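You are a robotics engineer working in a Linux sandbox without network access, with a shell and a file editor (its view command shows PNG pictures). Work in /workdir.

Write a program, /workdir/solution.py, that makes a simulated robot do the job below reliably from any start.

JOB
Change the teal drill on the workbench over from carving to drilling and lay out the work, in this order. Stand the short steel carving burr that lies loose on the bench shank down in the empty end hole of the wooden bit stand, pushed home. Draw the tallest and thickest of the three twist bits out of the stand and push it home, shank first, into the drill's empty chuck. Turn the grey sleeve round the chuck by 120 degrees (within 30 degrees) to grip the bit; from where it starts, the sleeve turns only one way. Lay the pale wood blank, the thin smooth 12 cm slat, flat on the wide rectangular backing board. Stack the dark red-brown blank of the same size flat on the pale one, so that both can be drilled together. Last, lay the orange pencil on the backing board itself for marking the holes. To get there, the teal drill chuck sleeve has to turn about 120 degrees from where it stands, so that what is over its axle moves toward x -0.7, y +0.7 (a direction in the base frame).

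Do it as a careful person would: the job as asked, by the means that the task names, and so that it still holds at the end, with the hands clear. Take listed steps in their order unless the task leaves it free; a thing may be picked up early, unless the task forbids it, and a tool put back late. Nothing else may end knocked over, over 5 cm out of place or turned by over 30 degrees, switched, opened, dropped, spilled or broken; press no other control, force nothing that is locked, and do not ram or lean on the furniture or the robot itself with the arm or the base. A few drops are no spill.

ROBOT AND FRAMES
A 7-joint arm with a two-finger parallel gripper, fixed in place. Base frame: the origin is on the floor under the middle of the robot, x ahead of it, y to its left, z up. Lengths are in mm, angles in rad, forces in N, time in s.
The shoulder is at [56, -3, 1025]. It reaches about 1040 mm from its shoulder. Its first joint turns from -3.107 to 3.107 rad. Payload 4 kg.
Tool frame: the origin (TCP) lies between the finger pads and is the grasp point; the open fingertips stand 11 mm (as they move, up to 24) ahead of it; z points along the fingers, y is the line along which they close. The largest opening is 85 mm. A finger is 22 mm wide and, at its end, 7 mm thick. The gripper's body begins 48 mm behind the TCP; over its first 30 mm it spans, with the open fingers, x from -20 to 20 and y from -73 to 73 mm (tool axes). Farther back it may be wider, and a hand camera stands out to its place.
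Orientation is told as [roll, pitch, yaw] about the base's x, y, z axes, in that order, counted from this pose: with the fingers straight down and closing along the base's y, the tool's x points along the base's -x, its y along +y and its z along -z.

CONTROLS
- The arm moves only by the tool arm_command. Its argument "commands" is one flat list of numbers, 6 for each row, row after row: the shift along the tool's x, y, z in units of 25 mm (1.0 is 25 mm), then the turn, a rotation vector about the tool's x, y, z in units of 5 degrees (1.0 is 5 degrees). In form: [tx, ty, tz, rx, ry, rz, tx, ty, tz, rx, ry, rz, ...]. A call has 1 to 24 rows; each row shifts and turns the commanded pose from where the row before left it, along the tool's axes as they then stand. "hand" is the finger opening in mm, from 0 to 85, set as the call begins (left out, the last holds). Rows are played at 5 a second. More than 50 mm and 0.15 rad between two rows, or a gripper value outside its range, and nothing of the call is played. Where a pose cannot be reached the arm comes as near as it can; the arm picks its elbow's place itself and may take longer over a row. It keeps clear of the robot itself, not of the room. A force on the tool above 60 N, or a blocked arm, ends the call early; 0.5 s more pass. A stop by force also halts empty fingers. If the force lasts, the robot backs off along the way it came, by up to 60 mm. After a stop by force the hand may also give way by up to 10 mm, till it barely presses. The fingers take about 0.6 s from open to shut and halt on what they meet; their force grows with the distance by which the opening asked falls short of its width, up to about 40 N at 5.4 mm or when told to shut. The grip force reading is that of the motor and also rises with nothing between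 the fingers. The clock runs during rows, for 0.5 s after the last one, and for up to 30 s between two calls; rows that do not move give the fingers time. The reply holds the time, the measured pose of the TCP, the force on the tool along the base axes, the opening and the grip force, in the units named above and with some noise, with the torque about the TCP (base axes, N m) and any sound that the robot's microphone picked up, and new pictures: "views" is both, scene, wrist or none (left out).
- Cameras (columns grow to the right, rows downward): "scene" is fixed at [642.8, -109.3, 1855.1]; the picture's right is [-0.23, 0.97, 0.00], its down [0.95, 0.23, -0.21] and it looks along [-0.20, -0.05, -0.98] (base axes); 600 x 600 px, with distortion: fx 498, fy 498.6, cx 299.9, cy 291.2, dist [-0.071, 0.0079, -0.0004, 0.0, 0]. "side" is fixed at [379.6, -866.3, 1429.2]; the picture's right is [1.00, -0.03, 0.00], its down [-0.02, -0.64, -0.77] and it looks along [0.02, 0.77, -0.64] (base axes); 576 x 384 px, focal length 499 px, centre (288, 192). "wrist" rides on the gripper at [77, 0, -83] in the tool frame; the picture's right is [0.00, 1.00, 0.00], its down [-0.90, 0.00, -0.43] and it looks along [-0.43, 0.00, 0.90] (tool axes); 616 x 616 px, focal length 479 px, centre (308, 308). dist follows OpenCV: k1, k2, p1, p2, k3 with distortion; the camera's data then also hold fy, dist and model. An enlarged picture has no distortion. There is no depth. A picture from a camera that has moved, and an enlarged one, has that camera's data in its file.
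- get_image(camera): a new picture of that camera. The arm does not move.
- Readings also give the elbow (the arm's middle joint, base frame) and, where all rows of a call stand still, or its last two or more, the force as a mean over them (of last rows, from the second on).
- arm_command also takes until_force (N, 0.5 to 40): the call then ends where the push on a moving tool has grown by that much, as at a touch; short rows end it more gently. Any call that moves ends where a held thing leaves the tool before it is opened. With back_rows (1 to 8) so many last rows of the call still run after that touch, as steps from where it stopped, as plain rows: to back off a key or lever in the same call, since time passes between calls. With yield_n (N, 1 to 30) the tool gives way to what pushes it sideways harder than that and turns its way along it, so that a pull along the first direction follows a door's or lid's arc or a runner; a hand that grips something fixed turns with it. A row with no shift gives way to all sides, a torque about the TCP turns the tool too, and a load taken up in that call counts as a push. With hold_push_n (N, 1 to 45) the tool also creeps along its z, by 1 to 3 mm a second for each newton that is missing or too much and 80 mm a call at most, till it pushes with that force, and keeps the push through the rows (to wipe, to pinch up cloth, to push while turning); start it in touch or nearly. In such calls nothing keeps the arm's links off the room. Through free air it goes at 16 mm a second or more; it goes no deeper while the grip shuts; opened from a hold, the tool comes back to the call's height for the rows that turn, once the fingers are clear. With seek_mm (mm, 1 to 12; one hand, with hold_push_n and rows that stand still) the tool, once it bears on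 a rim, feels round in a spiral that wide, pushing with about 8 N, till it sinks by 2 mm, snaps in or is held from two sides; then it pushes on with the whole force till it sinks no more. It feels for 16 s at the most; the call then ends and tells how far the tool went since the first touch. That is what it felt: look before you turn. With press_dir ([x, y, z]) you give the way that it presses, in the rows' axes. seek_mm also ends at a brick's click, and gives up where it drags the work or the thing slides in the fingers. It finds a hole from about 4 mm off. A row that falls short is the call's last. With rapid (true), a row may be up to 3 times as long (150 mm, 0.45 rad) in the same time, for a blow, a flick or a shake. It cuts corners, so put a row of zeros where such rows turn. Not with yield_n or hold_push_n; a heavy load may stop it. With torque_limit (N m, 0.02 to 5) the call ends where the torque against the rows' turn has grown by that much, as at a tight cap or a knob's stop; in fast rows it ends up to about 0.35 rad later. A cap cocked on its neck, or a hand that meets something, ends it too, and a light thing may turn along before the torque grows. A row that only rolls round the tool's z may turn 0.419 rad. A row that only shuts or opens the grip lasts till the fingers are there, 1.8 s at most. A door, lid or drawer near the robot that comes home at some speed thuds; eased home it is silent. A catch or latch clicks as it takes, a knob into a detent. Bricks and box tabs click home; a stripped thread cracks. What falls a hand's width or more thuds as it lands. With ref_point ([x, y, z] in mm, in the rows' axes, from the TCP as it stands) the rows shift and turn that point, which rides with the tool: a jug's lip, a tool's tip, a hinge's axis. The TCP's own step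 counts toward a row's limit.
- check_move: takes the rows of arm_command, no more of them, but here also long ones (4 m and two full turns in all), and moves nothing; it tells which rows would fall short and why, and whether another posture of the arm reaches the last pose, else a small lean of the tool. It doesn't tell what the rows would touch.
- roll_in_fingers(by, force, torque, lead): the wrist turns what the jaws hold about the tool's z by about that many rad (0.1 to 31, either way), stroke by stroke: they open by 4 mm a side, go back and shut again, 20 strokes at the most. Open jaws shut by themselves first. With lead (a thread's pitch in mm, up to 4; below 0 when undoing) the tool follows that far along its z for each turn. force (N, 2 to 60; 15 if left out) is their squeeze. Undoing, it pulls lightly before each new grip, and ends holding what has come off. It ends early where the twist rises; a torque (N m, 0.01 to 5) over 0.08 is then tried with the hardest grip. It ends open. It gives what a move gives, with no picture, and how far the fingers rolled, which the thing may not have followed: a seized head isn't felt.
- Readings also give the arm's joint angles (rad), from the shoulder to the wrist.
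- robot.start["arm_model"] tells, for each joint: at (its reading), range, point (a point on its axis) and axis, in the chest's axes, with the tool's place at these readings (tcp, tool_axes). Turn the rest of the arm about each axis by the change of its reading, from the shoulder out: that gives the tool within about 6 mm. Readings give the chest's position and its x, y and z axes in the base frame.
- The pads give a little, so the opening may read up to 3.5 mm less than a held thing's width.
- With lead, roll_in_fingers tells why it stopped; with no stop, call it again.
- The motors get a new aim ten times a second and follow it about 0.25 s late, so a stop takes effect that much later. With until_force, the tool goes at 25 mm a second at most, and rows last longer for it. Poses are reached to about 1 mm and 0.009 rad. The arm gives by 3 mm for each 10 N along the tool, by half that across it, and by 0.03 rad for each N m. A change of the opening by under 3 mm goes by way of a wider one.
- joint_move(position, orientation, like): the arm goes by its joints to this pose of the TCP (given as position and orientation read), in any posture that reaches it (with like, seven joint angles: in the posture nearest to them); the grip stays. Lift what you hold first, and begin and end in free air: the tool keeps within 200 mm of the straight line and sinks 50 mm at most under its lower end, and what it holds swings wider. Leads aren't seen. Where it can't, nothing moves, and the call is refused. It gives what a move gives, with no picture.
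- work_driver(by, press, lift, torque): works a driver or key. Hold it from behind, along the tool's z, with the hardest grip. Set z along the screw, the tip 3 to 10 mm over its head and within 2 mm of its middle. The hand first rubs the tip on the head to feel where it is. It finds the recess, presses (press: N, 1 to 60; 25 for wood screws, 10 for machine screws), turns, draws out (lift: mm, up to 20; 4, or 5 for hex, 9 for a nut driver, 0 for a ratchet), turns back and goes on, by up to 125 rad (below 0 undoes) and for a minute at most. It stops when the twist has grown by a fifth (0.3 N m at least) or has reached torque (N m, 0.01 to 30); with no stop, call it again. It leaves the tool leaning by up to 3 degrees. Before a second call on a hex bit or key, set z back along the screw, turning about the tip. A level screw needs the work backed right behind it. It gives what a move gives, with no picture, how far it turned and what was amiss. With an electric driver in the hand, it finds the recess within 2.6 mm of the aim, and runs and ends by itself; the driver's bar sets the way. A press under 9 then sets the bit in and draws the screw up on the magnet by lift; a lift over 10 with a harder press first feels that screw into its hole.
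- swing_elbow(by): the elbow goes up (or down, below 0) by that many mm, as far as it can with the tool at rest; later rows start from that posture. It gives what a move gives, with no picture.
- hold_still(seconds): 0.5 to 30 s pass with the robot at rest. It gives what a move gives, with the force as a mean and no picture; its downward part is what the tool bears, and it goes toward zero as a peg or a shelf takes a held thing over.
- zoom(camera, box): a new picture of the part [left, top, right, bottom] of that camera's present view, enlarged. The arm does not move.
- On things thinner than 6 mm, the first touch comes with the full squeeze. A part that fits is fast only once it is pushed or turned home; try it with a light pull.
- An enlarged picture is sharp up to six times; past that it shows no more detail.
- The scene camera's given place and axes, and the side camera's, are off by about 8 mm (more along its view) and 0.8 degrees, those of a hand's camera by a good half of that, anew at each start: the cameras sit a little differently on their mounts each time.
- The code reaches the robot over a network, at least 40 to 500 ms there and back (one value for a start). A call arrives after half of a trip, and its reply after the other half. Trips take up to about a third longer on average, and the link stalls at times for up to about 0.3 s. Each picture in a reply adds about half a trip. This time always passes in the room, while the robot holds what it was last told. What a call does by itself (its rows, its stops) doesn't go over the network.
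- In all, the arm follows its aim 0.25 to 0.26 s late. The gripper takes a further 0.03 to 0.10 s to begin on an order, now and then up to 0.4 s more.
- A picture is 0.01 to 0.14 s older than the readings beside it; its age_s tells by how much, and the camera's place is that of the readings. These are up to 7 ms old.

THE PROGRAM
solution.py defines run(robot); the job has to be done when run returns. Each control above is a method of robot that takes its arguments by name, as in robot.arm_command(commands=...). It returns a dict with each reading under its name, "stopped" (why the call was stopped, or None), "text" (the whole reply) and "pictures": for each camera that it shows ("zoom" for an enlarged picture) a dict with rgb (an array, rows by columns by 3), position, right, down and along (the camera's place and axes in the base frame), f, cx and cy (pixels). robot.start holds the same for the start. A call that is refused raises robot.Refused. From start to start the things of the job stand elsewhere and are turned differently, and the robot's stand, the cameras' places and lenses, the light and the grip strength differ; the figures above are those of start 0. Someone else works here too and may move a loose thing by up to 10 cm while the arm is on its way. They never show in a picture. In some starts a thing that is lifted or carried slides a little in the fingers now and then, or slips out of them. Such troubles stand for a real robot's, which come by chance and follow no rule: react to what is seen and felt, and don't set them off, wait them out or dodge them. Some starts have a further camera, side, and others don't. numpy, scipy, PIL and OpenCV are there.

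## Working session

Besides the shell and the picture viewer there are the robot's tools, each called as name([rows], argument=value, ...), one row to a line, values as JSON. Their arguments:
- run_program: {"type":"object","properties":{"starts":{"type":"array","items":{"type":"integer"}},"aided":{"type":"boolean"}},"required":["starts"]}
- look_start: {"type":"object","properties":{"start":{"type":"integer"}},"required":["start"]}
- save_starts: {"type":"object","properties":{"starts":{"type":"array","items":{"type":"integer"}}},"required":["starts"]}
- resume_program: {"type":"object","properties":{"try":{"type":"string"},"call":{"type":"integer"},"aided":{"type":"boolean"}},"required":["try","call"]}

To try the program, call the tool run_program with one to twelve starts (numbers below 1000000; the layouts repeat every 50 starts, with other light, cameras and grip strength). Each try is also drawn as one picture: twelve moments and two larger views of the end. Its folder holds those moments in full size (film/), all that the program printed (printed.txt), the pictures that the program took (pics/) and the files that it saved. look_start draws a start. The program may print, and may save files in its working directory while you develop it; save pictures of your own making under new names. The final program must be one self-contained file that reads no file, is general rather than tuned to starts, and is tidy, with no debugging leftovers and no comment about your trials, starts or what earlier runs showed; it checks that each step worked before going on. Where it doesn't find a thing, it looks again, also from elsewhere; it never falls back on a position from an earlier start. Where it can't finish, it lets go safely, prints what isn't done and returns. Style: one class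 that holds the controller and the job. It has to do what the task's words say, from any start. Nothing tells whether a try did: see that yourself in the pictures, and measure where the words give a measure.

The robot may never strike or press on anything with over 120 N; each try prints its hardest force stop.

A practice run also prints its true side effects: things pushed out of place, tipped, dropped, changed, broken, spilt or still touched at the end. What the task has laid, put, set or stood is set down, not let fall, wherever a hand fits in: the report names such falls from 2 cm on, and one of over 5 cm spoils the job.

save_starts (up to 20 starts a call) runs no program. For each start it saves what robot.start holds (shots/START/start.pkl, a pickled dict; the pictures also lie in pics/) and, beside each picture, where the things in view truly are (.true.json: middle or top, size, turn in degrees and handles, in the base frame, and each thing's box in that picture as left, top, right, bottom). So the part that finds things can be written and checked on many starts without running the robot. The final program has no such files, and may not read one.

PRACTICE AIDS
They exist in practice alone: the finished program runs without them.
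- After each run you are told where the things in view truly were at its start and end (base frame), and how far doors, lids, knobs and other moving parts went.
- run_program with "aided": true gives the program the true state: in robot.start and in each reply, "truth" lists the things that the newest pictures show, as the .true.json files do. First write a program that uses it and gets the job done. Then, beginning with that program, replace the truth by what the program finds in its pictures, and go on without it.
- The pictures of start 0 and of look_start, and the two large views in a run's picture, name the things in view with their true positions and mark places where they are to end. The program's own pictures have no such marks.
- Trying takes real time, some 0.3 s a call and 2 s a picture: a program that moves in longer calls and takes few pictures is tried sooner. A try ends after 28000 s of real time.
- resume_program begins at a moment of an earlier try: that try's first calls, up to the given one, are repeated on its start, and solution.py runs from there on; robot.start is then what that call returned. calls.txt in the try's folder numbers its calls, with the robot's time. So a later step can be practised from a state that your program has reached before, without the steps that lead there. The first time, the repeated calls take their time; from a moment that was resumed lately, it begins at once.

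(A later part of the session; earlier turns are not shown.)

run_program(starts=[0,3,4,6,36,39], aided=true)

```text
start 0: the program crashed; ended at 307 s after 163 calls; force stops 0; side effects: orange pencil is still touched; picture: runs/009_start0/film.png
truly, at the start (base frame, mm): carving burr middle [279.0, -292.0, 803.0], turned 73.0 degrees; fourth stand hole top [402.0, -277.0, 808.0], turned -45.0 degrees; thick drill bit middle [421.0, -257.0, 857.0], turned -135.0 degrees; teal drill chuck mouth top [394.0, -460.0, 835.0], turned 134.0 degrees; teal drill chuck sleeve middle [385.0, -469.0, 835.0], turned to 0.0 degrees (shut 0.0, open 240.0); pale wood blank middle [407.0, -71.0, 809.0], turned 92.0 degrees; backing board top [714.0, -148.0, 822.0], turned -45.0 degrees; dark wood blank middle [728.0, 101.0, 809.0], turned 105.0 degrees; orange pencil middle [605.0, -49.0, 803.0], turned -16.0 degrees
truly, at the end (base frame, mm): carving burr middle [403.0, -277.0, 834.0], turned 33.0 degrees; fourth stand hole top [402.0, -277.0, 808.0], turned -45.0 degrees; thick drill bit middle [430.0, -426.0, 832.0], turned 62.0 degrees; teal drill chuck mouth top [395.0, -460.0, 835.0], turned 133.0 degrees; teal drill chuck sleeve middle [385.0, -469.0, 835.0], turned to 118.7 degrees (shut 0.0, open 240.0); pale wood blank middle [673.0, -191.0, 831.0], turned 45.0 degrees; backing board top [714.0, -148.0, 822.0], turned -45.0 degrees; dark wood blank middle [724.0, 99.0, 809.0], turned 106.0 degrees; orange pencil middle [604.0, -48.0, 863.0], turned -16.0 degrees; backing board middle [714.0, -148.0, 811.0], turned -135.0 degrees; thin drill bit middle [461.0, -218.0, 847.0], turned -135.0 degrees; medium drill bit middle [441.0,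 -238.0, 852.0], turned -135.0 degrees; wooden bit stand middle [431.0, -248.0, 817.0], turned -135.0 degrees; wood paring middle [866.0, -145.0, 802.0], turned 55.0 degrees; wood paring middle [622.0, -396.0, 802.0], turned -15.0 degrees; wood paring middle [912.0, 120.0, 802.0], turned 15.0 degrees
truly, parts that move: teal drill chuck sleeve turns from 0 (shut) to 240 (open) degrees: 0 at the start, 0 to 118.9 on the way, 118.7 at the end; middle bench drawer slides from 0 (shut) to 360 (open) mm: 0 at the start, 0 to 0 on the way, 0 at the end; teal drill chuck turns from 0 (shut) to 360 (open) degrees: 0 at the start, 0 to 0.1 on the way, 0 at the end; teal drill direction switch slides from 0 (shut) to 6 (open) mm: -0 at the start, -0 to -0 on the way, -0 at the end; teal drill trigger slides from 0 (shut) to 9 (open) mm: -0 at the start, -0 to -0 on the way, -0 at the end; teal drill lock button slides from 0 (shut) to 4 (open) mm: -0 at the start, -0 to -0 on the way, -0 at the end; vice jaw slides from -30 (shut) to 15 (open) mm: 0 at the start, 0 to 0 on the way, 0 at the end; vice screw bar turns from -2700 (shut) to 1350 (open) degrees: 0 at the start, 0 to 0 on the way, 0 at the end
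2] w65.3/0.1   
 #151 283.1 arm_c {'views': 'wrist'} [671.0, -188.6, 933.2] F[0.08, 0.0, -0.08] T[-0.04, -0.01, 0.01] w65.3/0.2   
SNAP laid
    truth dark wood blank {'centre': [724.0, 99.0, 809.0], 'yaw': 106.0, 'tilt': 0, 'foot_top_z': [800.0, 818.0]}
INHAND laid dark wood blank [-241.68  164.77  124.05] 0 106.0
 #153 284.9 arm_c  [671.3, -189.5, 997.6] F[-0.2, 0.7, -0.1] T[0.01, 0.04, 0.0] w65.3/0.0   
 #154 291.3 joint  [604.8, -48.2, 997.0] F[0.5, -0.5, 0.2] T[0.04, 0.02, 0.0] w65.3/0.0   [-0.098, 0.606, -0.014, 1.173, 0.009, 1.363, -0.19]
 #155 293.2 arm_c  [605.5, -48.6, 916.2] F[-0.1, 1.0, -0.5] T[0.0, -0.03, 0.0] w65.3/0.1   
 #156 294.4 arm_c {'views': 'wrist'} [605.5, -48.6, 916.5] F[0.02, -0.1, -0.05] T[0.01, 0.02, -0.04] w65.3/0.1   
SNAP pre orange pencil
moved [0. 0. 0.]
 #157 296.7 arm_c {'hand': 25.0} [605.5, -48.5, 916.4] F[0.24, 0.06, -0.23] T[0.03, 0.0, 0.06] w25.0/0.1   
 #158 298.1 arm_c  [605.5, -50.0, 837.8] F[0.6, 0.1, 0.5] T[-0.01, 0.0, -0.01] w25.0/0.1   
 #159 300.1 arm_c {'until_force': 4} [605.2, -49.1, 825.1] F[-0.7, -0.4, 0.3] T[0.01, -0.01, -0.01] w25.0/0.1   
 #160 301.9 arm_c {'hand': 0.0} [605.3, -49.1, 825.3] F[0.09, -0.07, 0.09] T[-0.02, 0.0, 0.03] w7.8/39.6   
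 #161 303.2 arm_c {'views': 'wrist'} [605.3, -49.1, 825.3] F[0.1, 0.04, 0.23] T[-0.01, 0.0, -0.02] w7.8/40.2   
SNAP gripped
    truth orange pencil {'centre': [605.0, -49.0, 803.0], 'yaw': -16.0, 'tilt': 0, 'foot_top_z': [800.0, 807.0]}
INHAND gripped orange pencil [-0.32 -0.01 22.3 ] 0 -16.0
 #162 305.1 arm_c  [605.1, -48.0, 885.6] F[1.1, 1.2, -0.5] T[0.03, 0.02, -0.01] w7.8/39.3   
 #163 306.3 arm_c {'views': 'wrist'} [605.0, -48.0, 885.2] F[-0.07, 0.11, 0.12] T[-0.03, 0.02, 0.0] w7.8/39.6   
SNAP lifted
    truth orange pencil {'centre': [604.0, -48.0, 863.0], 'yaw': -16.0, 'tilt': 0, 'foot_top_z': [860.0, 867.0]}
INHAND lifted orange pencil [-0.96  0.27 22.2 ] 0 -16.0
Traceback (most recent call last):
  File "solution.py", line 292, in run
    try: job(s,robot)
         ~~~^^^^^^^^^
  File "solution.py", line 403, in job
    poses,=s.easiest(plans); s.approach(poses); snap('over',name)
           ~~~~~~~~~^^^^^^^
  File "solution.py", line 152, in easiest
    raise RuntimeError("the arm cannot reach it")
RuntimeError: the arm cannot reach it

start 3: the program crashed; ended at 190 s after 117 calls; force stops 0; side effects: blank is still touched; picture: runs/009_start3/film.png
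truly, at the start (base frame, mm): carving burr middle [40.0, -454.0, 803.0], turned 28.0 degrees; fourth stand hole top [138.0, -530.0, 808.0], turned -90.0 degrees; thick drill bit middle [166.0, -530.0, 857.0], turned 180.0 degrees; teal drill chuck mouth top [4.0, -654.0, 835.0], turned 89.0 degrees; teal drill chuck sleeve middle [-9.0, -654.0, 835.0], turned to 0.0 degrees (shut 0.0, open 240.0); pale wood blank middle [275.0, -422.0, 809.0], turned 49.0 degrees; backing board top [450.0, -660.0, 822.0], turned -90.0 degrees; dark wood blank middle [422.0, -454.0, 809.0], turned 151.0 degrees; orange pencil middle [531.0, -473.0, 803.0], turned 96.0 degrees; medium drill bit middle [194.0, -530.0, 852.0], turned 180.0 degrees; thin drill bit middle [222.0, -530.0, 847.0], turned 180.0 degrees; wooden bit stand middle [180.0, -530.0, 817.0], turned 180.0 degrees; teal drill chuck middle [1.0, -654.0, 835.0], turned to 0.0 degrees (shut 0.0, open 360.0)
truly, at the end (base frame, mm): carving burr middle [138.0, -530.0, 834.0], turned 1.0 degrees; fourth stand hole top [138.0, -530.0, 808.0], turned -90.0 degrees; thick drill bit middle [53.0, -655.0, 832.0], turned 80.0 degrees; teal drill chuck mouth top [3.0, -654.0, 835.0], turned 89.0 degrees; teal drill chuck sleeve middle [-9.0, -654.0, 835.0], turned to 121.1 degrees (shut 0.0, open 240.0); pale wood blank middle [275.0, -423.0, 868.0], turned 49.0 degrees; backing board top [450.0, -660.0, 822.0], turned -90.0 degrees; dark wood blank middle [422.0, -454.0, 809.0], turned 151.0 degrees; orange pencil middle [531.0, -473.0, 803.0], turned 96.0 degrees; wooden bit stand middle [180.0, -530.0, 817.0], turned 180.0 degrees; backing board middle [450.0, -660.0, 811.0], turned 180.0 degrees; teal drill chuck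 middle [1.0, -654.0, 835.0], turned to -0.1 degrees (shut 0.0, open 360.0); wood paring middle [210.0, -770.0, 802.0], turned -60.0 degrees
truly, parts that move: teal drill chuck sleeve turns from 0 (shut) to 240 (open) degrees: 0 at the start, 0 to 121.1 on the way, 121.1 at the end; teal drill chuck turns from 0 (shut) to 360 (open) degrees: 0 at the start, -0.1 to 0 on the way, -0.1 at the end; teal drill direction switch slides from 0 (shut) to 6 (open) mm: -0 at the start, -0 to -0 on the way, -0 at the end; teal drill trigger slides from 0 (shut) to 9 (open) mm: -0 at the start, -0 to -0 on the way, -0 at the end; teal drill lock button slides from 0 (shut) to 4 (open) mm: -0 at the start, -0 to -0 on the way, -0 at the end
03] w85.1/0.0   
 #104 172.0 joint  [450.4, -626.9, 1042.9] F[-0.3, -1.0, 0.4] T[0.06, 0.04, -0.01] w85.1/0.1   [-0.902, 0.853, 0.002, 0.649, 0.279, 1.295, -0.7]
 #105 173.0 arm_c  [449.9, -627.2, 1042.8] F[0.0, 0.03, -0.35] T[-0.01, 0.03, -0.01] w85.1/0.0   
 #106 174.0 arm_c {'views': 'wrist'} [449.9, -627.2, 1042.9] F[-0.12, 0.1, -0.12] T[0.03, 0.02, 0.0] w85.1/0.0   
SNAP board
 #108 177.1 joint  [274.7, -422.2, 997.1] F[-0.3, 0.4, -0.8] T[0.01, 0.01, 0.01] w85.1/0.1   [-1.105, 0.429, -0.003, 1.468, 0.003, 1.243, -1.185]
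 #109 178.8 arm_c  [275.0, -422.2, 912.9] F[0.1, -0.6, -0.8] T[-0.01, 0.04, -0.02] w85.1/0.2   
 #110 179.8 arm_c {'views': 'wrist'} [274.9, -422.3, 913.2] F[-0.19, 0.09, 0.03] T[0.02, 0.0, 0.02] w85.1/0.2   
SNAP pre pale wood blank
moved [0. 0. 0.]
 #111 181.5 arm_c {'hand': 70.0} [274.9, -422.3, 913.2] F[0.04, 0.16, 0.08] T[-0.03, -0.03, 0.01] w70.3/0.0   
 #112 182.7 arm_c  [273.9, -422.0, 834.0] F[0.6, -0.4, 0.5] T[0.01, 0.03, 0.0] w70.3/0.0   
 #113 184.5 arm_c {'until_force': 4} [275.1, -421.9, 823.1] F[-0.2, -0.5, 0.4] T[0.03, 0.0, -0.01] w70.3/0.0   
 #114 186.3 arm_c {'hand': 0.0} [275.1, -421.8, 823.2] F[-0.05, -0.13, 0.15] T[-0.02, -0.01, 0.0] w45.3/42.2   
 #115 187.4 arm_c {'views': 'wrist'} [275.1, -421.8, 823.2] F[0.01, 0.23, 0.22] T[0.02, -0.02, 0.0] w45.3/41.8   
SNAP gripped
    truth pale wood blank {'centre': [275.0, -422.0, 809.0], 'yaw': 49.0, 'tilt': 0, 'foot_top_z': [800.0, 818.0]}
INHAND gripped pale wood blank [ 0.19 -0.06 14.2 ] 0 49.0
 #116 188.9 arm_c  [275.1, -422.4, 882.6] F[0.4, 0.3, 0.3] T[-0.03, 0.0, 0.0] w45.3/42.3   
 #117 189.9 arm_c {'views': 'wrist'} [275.1, -422.5, 882.2] F[-0.41, 0.09, -0.43] T[0.0, -0.01, 0.03] w45.3/42.1   
SNAP lifted
    truth pale wood blank {'centre': [275.0, -423.0, 868.0], 'yaw': 49.0, 'tilt': 0, 'foot_top_z': [859.0, 877.0]}
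INHAND lifted pale wood blank [ 0.42 -0.25 14.2 ] 0 49.0
Traceback (most recent call last):
  File "solution.py", line 292, in run
    try: job(s,robot)
         ~~~^^^^^^^^^
  File "solution.py", line 403, in job
    poses,=s.easiest(plans); s.approach(poses); snap('over',name)
           ~~~~~~~~~^^^^^^^
  File "solution.py", line 152, in easiest
    raise RuntimeError("the arm cannot reach it")
RuntimeError: the arm cannot reach it

start 4: the program crashed; ended at 0 s after 0 calls; force stops 0; side effects: none; picture: runs/009_start4/film.png
truly, at the start (base frame, mm): carving burr middle [660.0, 404.0, 803.0], turned -152.0 degrees; fourth stand hole top [562.0, 480.0, 808.0], turned 90.0 degrees; thick drill bit middle [534.0, 480.0, 857.0], turned 0.0 degrees; teal drill chuck mouth top [696.0, 604.0, 835.0], turned -91.0 degrees; teal drill chuck sleeve middle [709.0, 604.0, 835.0], turned to 0.0 degrees (shut 0.0, open 240.0); pale wood blank middle [311.0, 436.0, 809.0], turned -37.0 degrees; backing board top [250.0, 610.0, 822.0], turned 90.0 degrees; dark wood blank middle [87.0, 448.0, 809.0], turned 86.0 degrees; orange pencil middle [19.0, 585.0, 803.0], turned -73.0 degrees; thin drill bit middle [478.0, 480.0, 847.0], turned 0.0 degrees; backing board middle [250.0, 610.0, 811.0], turned 0.0 degrees; medium drill bit middle [506.0, 480.0, 852.0], turned 0.0 degrees
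truly, at the end (base frame, mm): carving burr middle [660.0, 404.0, 803.0], turned -152.0 degrees; fourth stand hole top [562.0, 480.0, 808.0], turned 90.0 degrees; thick drill bit middle [534.0, 480.0, 857.0], turned 0.0 degrees; teal drill chuck mouth top [696.0, 604.0, 835.0], turned -91.0 degrees; teal drill chuck sleeve middle [709.0, 604.0, 835.0], turned to 0.0 degrees (shut 0.0, open 240.0); pale wood blank middle [311.0, 436.0, 809.0], turned -37.0 degrees; backing board top [250.0, 610.0, 822.0], turned 90.0 degrees; dark wood blank middle [87.0, 448.0, 809.0], turned 86.0 degrees; orange pencil middle [19.0, 585.0, 803.0], turned -73.0 degrees; thin drill bit middle [478.0, 480.0, 847.0], turned 0.0 degrees; backing board middle [250.0, 610.0, 811.0], turned 0.0 degrees; medium drill bit middle [506.0, 480.0, 852.0], turned 0.0 degrees
truly, parts that move: teal drill chuck sleeve turns from 0 (shut) to 240 (open) degrees: 0 at the start, 0 to 0 on the way, 0 at the end
Traceback (most recent call last):
  File "solution.py", line 292, in run
    try: job(s,robot)
         ~~~^^^^^^^^^
  File "solution.py", line 316, in job
    s.approach(views)
    ~~~~~~~~~~^^^^^^^
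  File "solution.py", line 258, in approach
    self.travel(poses)
    ~~~~~~~~~~~^^^^^^^
  File "solution.py", line 255, in travel
    raise RuntimeError("the arm finds no way there")
RuntimeError: the arm finds no way there

start 6: the program ran to its end; ended at 343 s after 173 calls; force stops 0; side effects: none; picture: runs/009_start6/film.png
truly, at the start (base frame, mm): carving burr middle [90.0, -354.0, 803.0], turned 28.0 degrees; fourth stand hole top [188.0, -430.0, 808.0], turned -90.0 degrees; thick drill bit middle [216.0, -430.0, 857.0], turned 180.0 degrees; teal drill chuck mouth top [54.0, -554.0, 835.0], turned 89.0 degrees; teal drill chuck sleeve middle [41.0, -554.0, 835.0], turned to 0.0 degrees (shut 0.0, open 240.0); pale wood blank middle [324.0, -264.0, 809.0], turned -73.0 degrees; backing board top [500.0, -560.0, 822.0], turned -90.0 degrees; dark wood blank middle [465.0, -303.0, 809.0], turned 97.0 degrees; orange pencil middle [795.0, -408.0, 803.0], turned -63.0 degrees; medium drill bit middle [244.0, -430.0, 852.0], turned -180.0 degrees; thin drill bit middle [272.0, -430.0, 847.0], turned 180.0 degrees; wooden bit stand middle [230.0, -430.0, 817.0], turned 180.0 degrees
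truly, at the end (base frame, mm): carving burr middle [188.0, -430.0, 834.0], turned -13.0 degrees; fourth stand hole top [188.0, -430.0, 808.0], turned -90.0 degrees; thick drill bit middle [104.0, -556.0, 832.0], turned 15.0 degrees; teal drill chuck mouth top [54.0, -555.0, 835.0], turned 88.0 degrees; teal drill chuck sleeve middle [41.0, -555.0, 835.0], turned to 120.2 degrees (shut 0.0, open 240.0); pale wood blank middle [441.0, -559.0, 831.0], turned -180.0 degrees; backing board top [500.0, -560.0, 822.0], turned -90.0 degrees; dark wood blank middle [488.0, -310.0, 809.0], turned 102.0 degrees; orange pencil middle [590.0, -560.0, 825.0], turned 0.0 degrees; backing board middle [500.0, -560.0, 811.0], turned -180.0 degrees; wood paring middle [610.0, -665.0, 802.0], turned 10.0 degrees; sanding block middle [690.0, -730.0, 815.0], turned 180.0 degrees; wood paring middle [830.0, -510.0, 802.0], turned -30.0 degrees; open polish tin middle [540.0, -835.0, 814.0], turned -90.0 degrees; polishing block middle [730.0, -830.0, 814.0], turned -170.0 degrees; thin drill bit middle [272.0, -430.0, 847.0], turned -180.0 degrees
truly, parts that move: teal drill chuck sleeve turns from 0 (shut) to 240 (open) degrees: 0 at the start, 0 to 120.2 on the way, 120.2 at the end; teal drill chuck turns from 0 (shut) to 360 (open) degrees: 0 at the start, 0 to 0 on the way, -0 at the end; middle bench drawer slides from 0 (shut) to 360 (open) mm: 0 at the start, 0 to 0 on the way, 0 at the end; teal drill direction switch slides from 0 (shut) to 6 (open) mm: -0 at the start, -0 to -0 on the way, -0 at the end; teal drill trigger slides from 0 (shut) to 9 (open) mm: -0 at the start, -0 to -0 on the way, -0 at the end; teal drill lock button slides from 0 (shut) to 4 (open) mm: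 -0 at the start, -0 to -0 on the way, -0 at the end; left bench drawer slides from 0 (shut) to 360 (open) mm: 0 at the start, 0 to 0 on the way, 0 at the end; vice jaw slides from -30 (shut) to 15 (open) mm: 0 at the start, 0 to 0 on the way, 0 at the end
T[0.02, 0.0, -0.01] w25.3/0.1   
 #158 310.9 arm_c  [790.8, -398.6, 842.1] F[1.5, -0.5, 0.8] T[0.04, 0.04, 0.02] w25.3/0.0   
 #159 313.1 arm_c {'until_force': 4} [789.5, -397.7, 827.2] F[0.5, -0.9, 0.2] T[-0.04, 0.0, 0.03] w25.3/0.0   
 #160 315.1 arm_c {'hand': 0.0} [789.4, -397.6, 827.3] F[0.04, 0.2, 0.14] T[0.0, -0.01, -0.02] w7.8/34.9   
 #161 316.4 arm_c {'views': 'wrist'} [789.4, -397.6, 827.3] F[0.28, -0.01, -0.26] T[0.01, 0.01, -0.02] w7.8/35.0   
SNAP gripped
    truth orange pencil {'centre': [795.0, -408.0, 804.0], 'yaw': -63.0, 'tilt': 0, 'foot_top_z': [800.0, 807.0]}
INHAND gripped orange pencil [-1.38 -0.25 26.09] 0 -63.0
 #162 318.3 arm_c  [788.1, -396.5, 886.8] F[0.6, -0.3, -0.4] T[-0.01, 0.01, -0.02] w7.8/34.0   
 #163 319.6 arm_c {'views': 'wrist'} [788.0, -396.8, 886.9] F[0.25, 0.08, 0.1] T[-0.02, 0.02, 0.04] w7.8/34.7   
SNAP lifted
    truth orange pencil {'centre': [793.0, -407.0, 863.0], 'yaw': -63.0, 'tilt': 0, 'foot_top_z': [859.0, 867.0]}
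INHAND lifted orange pencil [-2.07  0.19 26.38] 0 -63.0
 #164 321.5 arm_c  [748.2, -382.7, 1014.4] F[-0.3, -0.7, -0.1] T[-0.02, -0.01, -0.04] w7.8/34.7   
 #165 328.0 joint  [575.8, -556.4, 1017.5] F[0.2, -0.1, -0.6] T[0.03, 0.01, -0.02] w7.8/34.8   [-1.0, 0.983, -0.014, 0.501, -0.429, 1.374, 1.014]
 #166 330.4 arm_c  [578.2, -560.2, 875.9] F[-0.1, -0.3, 0.0] T[-0.01, 0.05, 0.0] w7.8/34.6   
 #167 331.6 arm_c {'views': 'wrist'} [578.2, -560.2, 875.8] F[0.18, 0.48, -0.18] T[0.01, 0.02, 0.01] w7.8/34.3   
SNAP over
    truth orange pencil {'centre': [590.0, -560.0, 852.0], 'yaw': 0.0, 'tilt': 0, 'foot_top_z': [848.0, 855.0]}
INHAND over orange pencil [-1.64 -0.16 26.51] 0 0.0
 #168 333.1 arm_c  [578.5, -560.2, 854.7] F[-0.5, -0.4, -0.8] T[-0.01, -0.04, 0.01] w7.8/34.4   
 #169 336.2 arm_c {'until_force': 3} [577.7, -560.0, 849.5] F[-0.4, 0.5, 0.8] T[0.02, -0.02, -0.01] w7.8/35.1 stopped in row 11: the force on the tool  
 #170 338.2 arm_c {'hand': 25.0} [577.7, -560.1, 849.5] F[0.09, 0.3, -0.08] T[0.01, 0.0, 0.01] w25.6/0.0   
 #171 339.6 arm_c  [577.8, -559.7, 916.6] F[0.2, 0.0, 0.4] T[0.03, -0.01, 0.0] w25.6/0.1   
 #172 341.0 arm_c {'views': 'wrist'} [578.0, -560.0, 917.0] F[0.12, 0.15, -0.19] T[0.0, -0.03, -0.01] w25.6/0.0   
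SNAP laid
    truth orange pencil {'centre': [590.0, -560.0, 825.0], 'yaw': 0.0, 'tilt': 0, 'foot_top_z': [822.0, 829.0]}
INHAND laid orange pencil [-35.47   0.28  85.73] 0 0.0
 #173 342.8 arm_c  [578.7, -560.1, 996.1] F[0.4, 0.6, -1.1] T[-0.03, 0.02, -0.02] w25.2/0.0

start 36: the program crashed; ended at 213 s after 120 calls; force stops 0; side effects: blank is still touched; picture: runs/009_start36/film.png
truly, at the start (base frame, mm): carving burr middle [454.0, 40.0, 803.0], turned 118.0 degrees; fourth stand hole top [530.0, 138.0, 808.0], turned 0.0 degrees; thick drill bit middle [530.0, 166.0, 857.0], turned -90.0 degrees; teal drill chuck mouth top [654.0, 4.0, 835.0], turned 179.0 degrees; teal drill chuck sleeve middle [654.0, -9.0, 835.0], turned to 0.0 degrees (shut 0.0, open 240.0); pale wood blank middle [478.0, 301.0, 809.0], turned 9.0 degrees; backing board top [660.0, 450.0, 822.0], turned 0.0 degrees; dark wood blank middle [435.0, 517.0, 809.0], turned -81.0 degrees; orange pencil middle [547.0, 749.0, 803.0], turned -120.0 degrees; thin drill bit middle [530.0, 222.0, 847.0], turned -90.0 degrees; medium drill bit middle [530.0, 194.0, 852.0], turned -90.0 degrees
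truly, at the end (base frame, mm): carving burr middle [530.0, 138.0, 834.0], turned 93.0 degrees; fourth stand hole top [530.0, 138.0, 808.0], turned 0.0 degrees; thick drill bit middle [655.0, 53.0, 832.0], turned 170.0 degrees; teal drill chuck mouth top [654.0, 4.0, 835.0], turned 178.0 degrees; teal drill chuck sleeve middle [654.0, -9.0, 835.0], turned to 119.5 degrees (shut 0.0, open 240.0); pale wood blank middle [475.0, 302.0, 868.0], turned 9.0 degrees; backing board top [660.0, 450.0, 822.0], turned 0.0 degrees; dark wood blank middle [435.0, 517.0, 809.0], turned -81.0 degrees; orange pencil middle [547.0, 749.0, 803.0], turned -120.0 degrees; thin drill bit middle [530.0, 222.0, 847.0], turned -90.0 degrees; medium drill bit middle [530.0, 194.0, 852.0], turned -90.0 degrees; wooden bit stand middle [530.0, 180.0, 817.0], turned -90.0 degrees; backing board middle [660.0, 450.0, 811.0], turned -90.0 degrees; middle bench drawer middle [532.0, 180.0, 656.0], slid to 0.0 (shut 0.0, open 360.0); wood paring middle [770.0, 210.0, 802.0], turned 30.0 degrees; teal drill chuck middle [654.0, 1.0, 835.0], turned to -0.1 degrees (shut 0.0, open 360.0)
truly, parts that move: teal drill chuck sleeve turns from 0 (shut) to 240 (open) degrees: 0 at the start, 0 to 119.5 on the way, 119.5 at the end; teal drill chuck turns from 0 (shut) to 360 (open) degrees: 0 at the start, -0.1 to 0 on the way, -0.1 at the end; middle bench drawer slides from 0 (shut) to 360 (open) mm: 0 at the start, 0 to 0 on the way, 0 at the end; teal drill direction switch slides from 0 (shut) to 6 (open) mm: -0 at the start, -0 to -0 on the way, -0 at the end; teal drill trigger slides from 0 (shut) to 9 (open) mm: -0 at the start, -0 to -0 on the way, -0 at the end; teal drill lock button slides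 from 0 (shut) to 4 (open) mm: -0 at the start, -0 to -0 on the way, -0 at the end
1] T[-0.02, 0.03, -0.01] w85.3/0.0   
 #107 194.2 joint  [627.2, 450.1, 1043.4] F[-1.2, 0.9, -0.8] T[0.01, 0.05, 0.05] w85.3/0.1   [0.808, 0.831, 0.021, 0.691, 0.305, 1.309, -0.831]
 #108 195.3 arm_c  [627.3, 449.8, 1043.3] F[0.1, -0.2, -0.11] T[-0.02, 0.02, -0.02] w85.3/0.1   
 #109 196.4 arm_c {'views': 'wrist'} [627.3, 449.9, 1043.3] F[-0.12, 0.02, 0.04] T[0.02, 0.01, -0.03] w85.3/0.1   
SNAP board
 #111 199.3 joint  [477.5, 300.9, 997.5] F[0.8, 0.2, 0.4] T[0.05, 0.04, 0.0] w85.3/0.1   [0.613, 0.525, -0.014, 1.309, 0.005, 1.306, -0.471]
 #112 201.0 arm_c  [478.6, 301.1, 911.7] F[0.3, -0.6, -0.4] T[-0.02, 0.02, 0.03] w85.3/0.0   
 #113 202.1 arm_c {'views': 'wrist'} [478.8, 301.1, 912.1] F[-0.27, -0.1, 0.24] T[-0.04, 0.0, 0.01] w85.3/0.0   
SNAP pre pale wood blank
moved [0. 0. 0.]
 #114 203.9 arm_c {'hand': 70.0} [478.8, 301.1, 912.0] F[0.17, 0.14, -0.04] T[0.0, -0.01, -0.01] w70.4/0.0   
 #115 205.2 arm_c  [479.8, 301.6, 834.7] F[0.2, 0.3, 0.7] T[-0.03, 0.02, 0.01] w70.4/0.1   
 #116 207.2 arm_c {'until_force': 4} [479.1, 299.4, 822.9] F[1.3, 0.4, 0.1] T[0.02, -0.05, 0.0] w70.4/0.1   
 #117 209.1 arm_c {'hand': 0.0} [478.7, 300.4, 823.2] F[0.25, -0.07, 0.05] T[0.01, 0.05, 0.0] w44.8/38.3   
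 #118 210.2 arm_c {'views': 'wrist'} [478.7, 300.4, 823.2] F[-0.11, -0.2, -0.13] T[0.01, 0.04, 0.0] w44.8/38.8   
SNAP gripped
    truth pale wood blank {'centre': [477.0, 300.0, 809.0], 'yaw': 9.0, 'tilt': 0, 'foot_top_z': [800.0, 818.0]}
INHAND gripped pale wood blank [-1.71  0.14 14.2 ] 0 9.0
 #119 211.8 arm_c  [476.9, 302.2, 882.9] F[0.4, 0.2, 0.8] T[-0.02, 0.01, 0.0] w44.8/38.9   
 #120 212.9 arm_c {'views': 'wrist'} [476.8, 302.1, 882.6] F[-0.16, 0.28, -0.6] T[-0.02, -0.01, -0.02] w44.8/38.6   
SNAP lifted
    truth pale wood blank {'centre': [475.0, 302.0, 868.0], 'yaw': 9.0, 'tilt': 0, 'foot_top_z': [859.0, 877.0]}
INHAND lifted pale wood blank [-1.76 -0.15 14.6 ] 0 9.0
Traceback (most recent call last):
  File "solution.py", line 292, in run
    try: job(s,robot)
         ~~~^^^^^^^^^
  File "solution.py", line 403, in job
    poses,=s.easiest(plans); s.approach(poses); snap('over',name)
           ~~~~~~~~~^^^^^^^
  File "solution.py", line 152, in easiest
    raise RuntimeError("the arm cannot reach it")
RuntimeError: the arm cannot reach it

start 39: the program ran to its end; ended at 308 s after 176 calls; force stops 0; side effects: none; picture: runs/009_start39/film.png
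truly, at the start (base frame, mm): carving burr middle [354.0, -10.0, 803.0], turned 118.0 degrees; fourth stand hole top [430.0, 88.0, 808.0], turned 0.0 degrees; thick drill bit middle [430.0, 116.0, 857.0], turned -90.0 degrees; teal drill chuck mouth top [554.0, -46.0, 835.0], turned 179.0 degrees; teal drill chuck sleeve middle [554.0, -59.0, 835.0], turned to 0.0 degrees (shut 0.0, open 240.0); pale wood blank middle [259.0, 409.0, 809.0], turned -38.0 degrees; backing board top [560.0, 400.0, 822.0], turned 0.0 degrees; dark wood blank middle [290.0, 186.0, 809.0], turned 141.0 degrees; orange pencil middle [367.0, 575.0, 803.0], turned -121.0 degrees; medium drill bit middle [430.0, 144.0, 852.0], turned -90.0 degrees; thin drill bit middle [430.0, 172.0, 847.0], turned -90.0 degrees; wooden bit stand middle [430.0, 130.0, 817.0], turned -90.0 degrees; teal drill chuck middle [554.0, -49.0, 835.0], turned to 0.0 degrees (shut 0.0, open 360.0); wood paring middle [670.0, 160.0, 802.0], turned 30.0 degrees; teal drill middle [630.0, -197.0, 827.0], turned 90.0 degrees; teal drill trigger middle [618.0, -237.0, 828.0], slid to -0.0 (shut 0.0, open 9.0)
truly, at the end (base frame, mm): carving burr middle [430.0, 88.0, 834.0], turned 91.0 degrees; fourth stand hole top [430.0, 88.0, 808.0], turned 0.0 degrees; thick drill bit middle [555.0, 3.0, 832.0], turned 18.0 degrees; teal drill chuck mouth top [555.0, -46.0, 835.0], turned 178.0 degrees; teal drill chuck sleeve middle [555.0, -59.0, 835.0], turned to 119.3 degrees (shut 0.0, open 240.0); pale wood blank middle [561.0, 340.0, 831.0], turned -90.0 degrees; backing board top [560.0, 400.0, 822.0], turned 0.0 degrees; dark wood blank middle [561.0, 340.0, 849.0], turned 90.0 degrees; orange pencil middle [560.0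, 491.0, 825.0], turned -90.0 degrees; backing board middle [560.0, 400.0, 811.0], turned -90.0 degrees; wood paring middle [665.0, 510.0, 802.0], turned 100.0 degrees; sanding block middle [730.0, 590.0, 815.0], turned -90.0 degrees; wood paring middle [510.0, 730.0, 802.0], turned 60.0 degrees; open polish tin middle [835.0, 440.0, 814.0], turned 0.0 degrees; medium drill bit middle [430.0, 144.0, 852.0], turned -90.0 degrees; wood paring middle [670.0, 160.0, 802.0], turned 30.0 degrees
truly, parts that move: teal drill chuck sleeve turns from 0 (shut) to 240 (open) degrees: 0 at the start, 0 to 119.3 on the way, 119.3 at the end; teal drill chuck turns from 0 (shut) to 360 (open) degrees: 0 at the start, -0.1 to 0 on the way, -0.1 at the end; teal drill trigger slides from 0 (shut) to 9 (open) mm: -0 at the start, -0 to -0 on the way, -0 at the end; middle bench drawer slides from 0 (shut) to 360 (open) mm: 0 at the start, 0 to 0 on the way, 0 at the end; teal drill lock button slides from 0 (shut) to 4 (open) mm: -0 at the start, -0 to -0 on the way, -0 at the end; teal drill direction switch slides from 0 (shut) to 6 (open) mm: -0 at the start, -0 to -0 on the way, -0 at the end; vice screw bar turns from -2700 (shut) to 1350 (open) degrees: 0 at the start, 0 to 0 on the way, 0 at the end; spring clamp arm turns from 0 (shut) to 42 (open) degrees: -0 at the start, -0 to -0 on the way, -0 at the end
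F[0.2, 0.09, 0.26] T[-0.03, 0.02, -0.01] w25.4/0.1   
 #160 284.5 arm_c  [366.5, 575.7, 837.1] F[-0.1, 0.4, 0.0] T[0.01, -0.01, 0.0] w25.4/0.1   
 #161 286.4 arm_c {'until_force': 4} [367.2, 575.1, 825.1] F[-0.3, -0.8, 0.0] T[-0.01, 0.0, 0.0] w25.4/0.1   
 #162 288.0 arm_c {'hand': 0.0} [367.1, 575.1, 825.0] F[-0.05, 0.09, 0.17] T[-0.02, 0.02, 0.01] w7.8/33.2   
 #163 289.0 arm_c {'views': 'wrist'} [367.1, 575.1, 825.0] F[0.14, 0.3, -0.1] T[0.0, -0.01, -0.01] w7.8/33.0   
SNAP gripped
    truth orange pencil {'centre': [367.0, 575.0, 804.0], 'yaw': -121.0, 'tilt': 0, 'foot_top_z': [800.0, 807.0]}
INHAND gripped orange pencil [-0.18 -0.03 21.  ] 0 -121.0
 #164 290.5 arm_c  [367.2, 574.5, 885.1] F[0.5, 0.4, 0.3] T[-0.02, 0.0, -0.01] w7.8/33.2   
 #165 291.5 arm_c {'views': 'wrist'} [367.3, 574.6, 885.0] F[-0.04, 0.31, -0.14] T[0.01, 0.0, 0.0] w7.8/32.8   
SNAP lifted
    truth orange pencil {'centre': [367.0, 574.0, 864.0], 'yaw': -121.0, 'tilt': 0, 'foot_top_z': [860.0, 867.0]}
INHAND lifted orange pencil [-0.71  0.05 21.  ] 0 -121.0
 #166 293.0 arm_c  [363.6, 568.6, 1019.8] F[0.4, 0.2, -1.1] T[0.01, 0.01, -0.02] w7.8/32.8   
 #167 296.3 joint  [520.6, 451.5, 1019.6] F[-0.6, 0.0, 0.2] T[-0.01, 0.0, 0.02] w7.8/32.6   [0.766, 0.918, -0.03, 0.497, 0.023, 1.726, 0.789]
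 #168 298.5 arm_c  [560.6, 490.6, 871.0] F[-0.1, 0.6, -0.6] T[0.01, 0.01, 0.01] w7.8/32.9   
 #169 299.5 arm_c {'views': 'wrist'} [560.5, 490.5, 871.2] F[-0.3, -0.01, -0.22] T[0.01, -0.02, 0.0] w7.8/32.3   
SNAP over
    truth orange pencil {'centre': [561.0, 490.0, 850.0], 'yaw': -90.0, 'tilt': 0, 'foot_top_z': [846.0, 853.0]}
INHAND over orange pencil [-0.55  0.5  21.2 ] 0 -90.0
 #170 300.6 arm_c  [560.7, 490.8, 851.5] F[-0.3, 1.8, 0.2] T[-0.03, 0.01, 0.01] w7.8/33.4   
 #171 303.2 arm_c {'until_force': 3} [560.3, 490.8, 846.8] F[-0.4, -0.5, 0.4] T[0.01, 0.03, 0.01] w7.8/32.9 stopped in row 10: the force on the tool  
 #172 305.0 arm_c {'hand': 25.0} [560.3, 490.8, 846.9] F[-0.24, -0.05, 0.03] T[0.0, 0.01, 0.03] w24.2/0.2   
 #173 306.0 arm_c  [561.6, 490.5, 917.5] F[0.1, -0.6, -0.7] T[0.01, 0.03, 0.01] w24.2/0.2   
 #174 307.0 arm_c {'views': 'wrist'} [561.8, 490.4, 917.1] F[-0.26, 0.12, -0.08] T[-0.01, -0.03, 0.0] w24.2/0.1   
SNAP laid
    truth orange pencil {'centre': [560.0, 491.0, 825.0], 'yaw': -90.0, 'tilt': 0, 'foot_top_z': [822.0, 829.0]}
INHAND laid orange pencil [ 0.43 -1.61 92.1 ] 0 -90.0
 #175 308.3 arm_c  [528.1, 459.1, 997.9] F[0.0, 0.2, -0.4] T[0.02, -0.01, 0.01] w24.2/0.1
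```

```bash
cd /workdir; ls runs
```

```text
003_start2
004_start2
005_start2
006_start2
007_start2
008_start2
009_start0
009_start3
009_start36
009_start39
009_start4
009_start6
```

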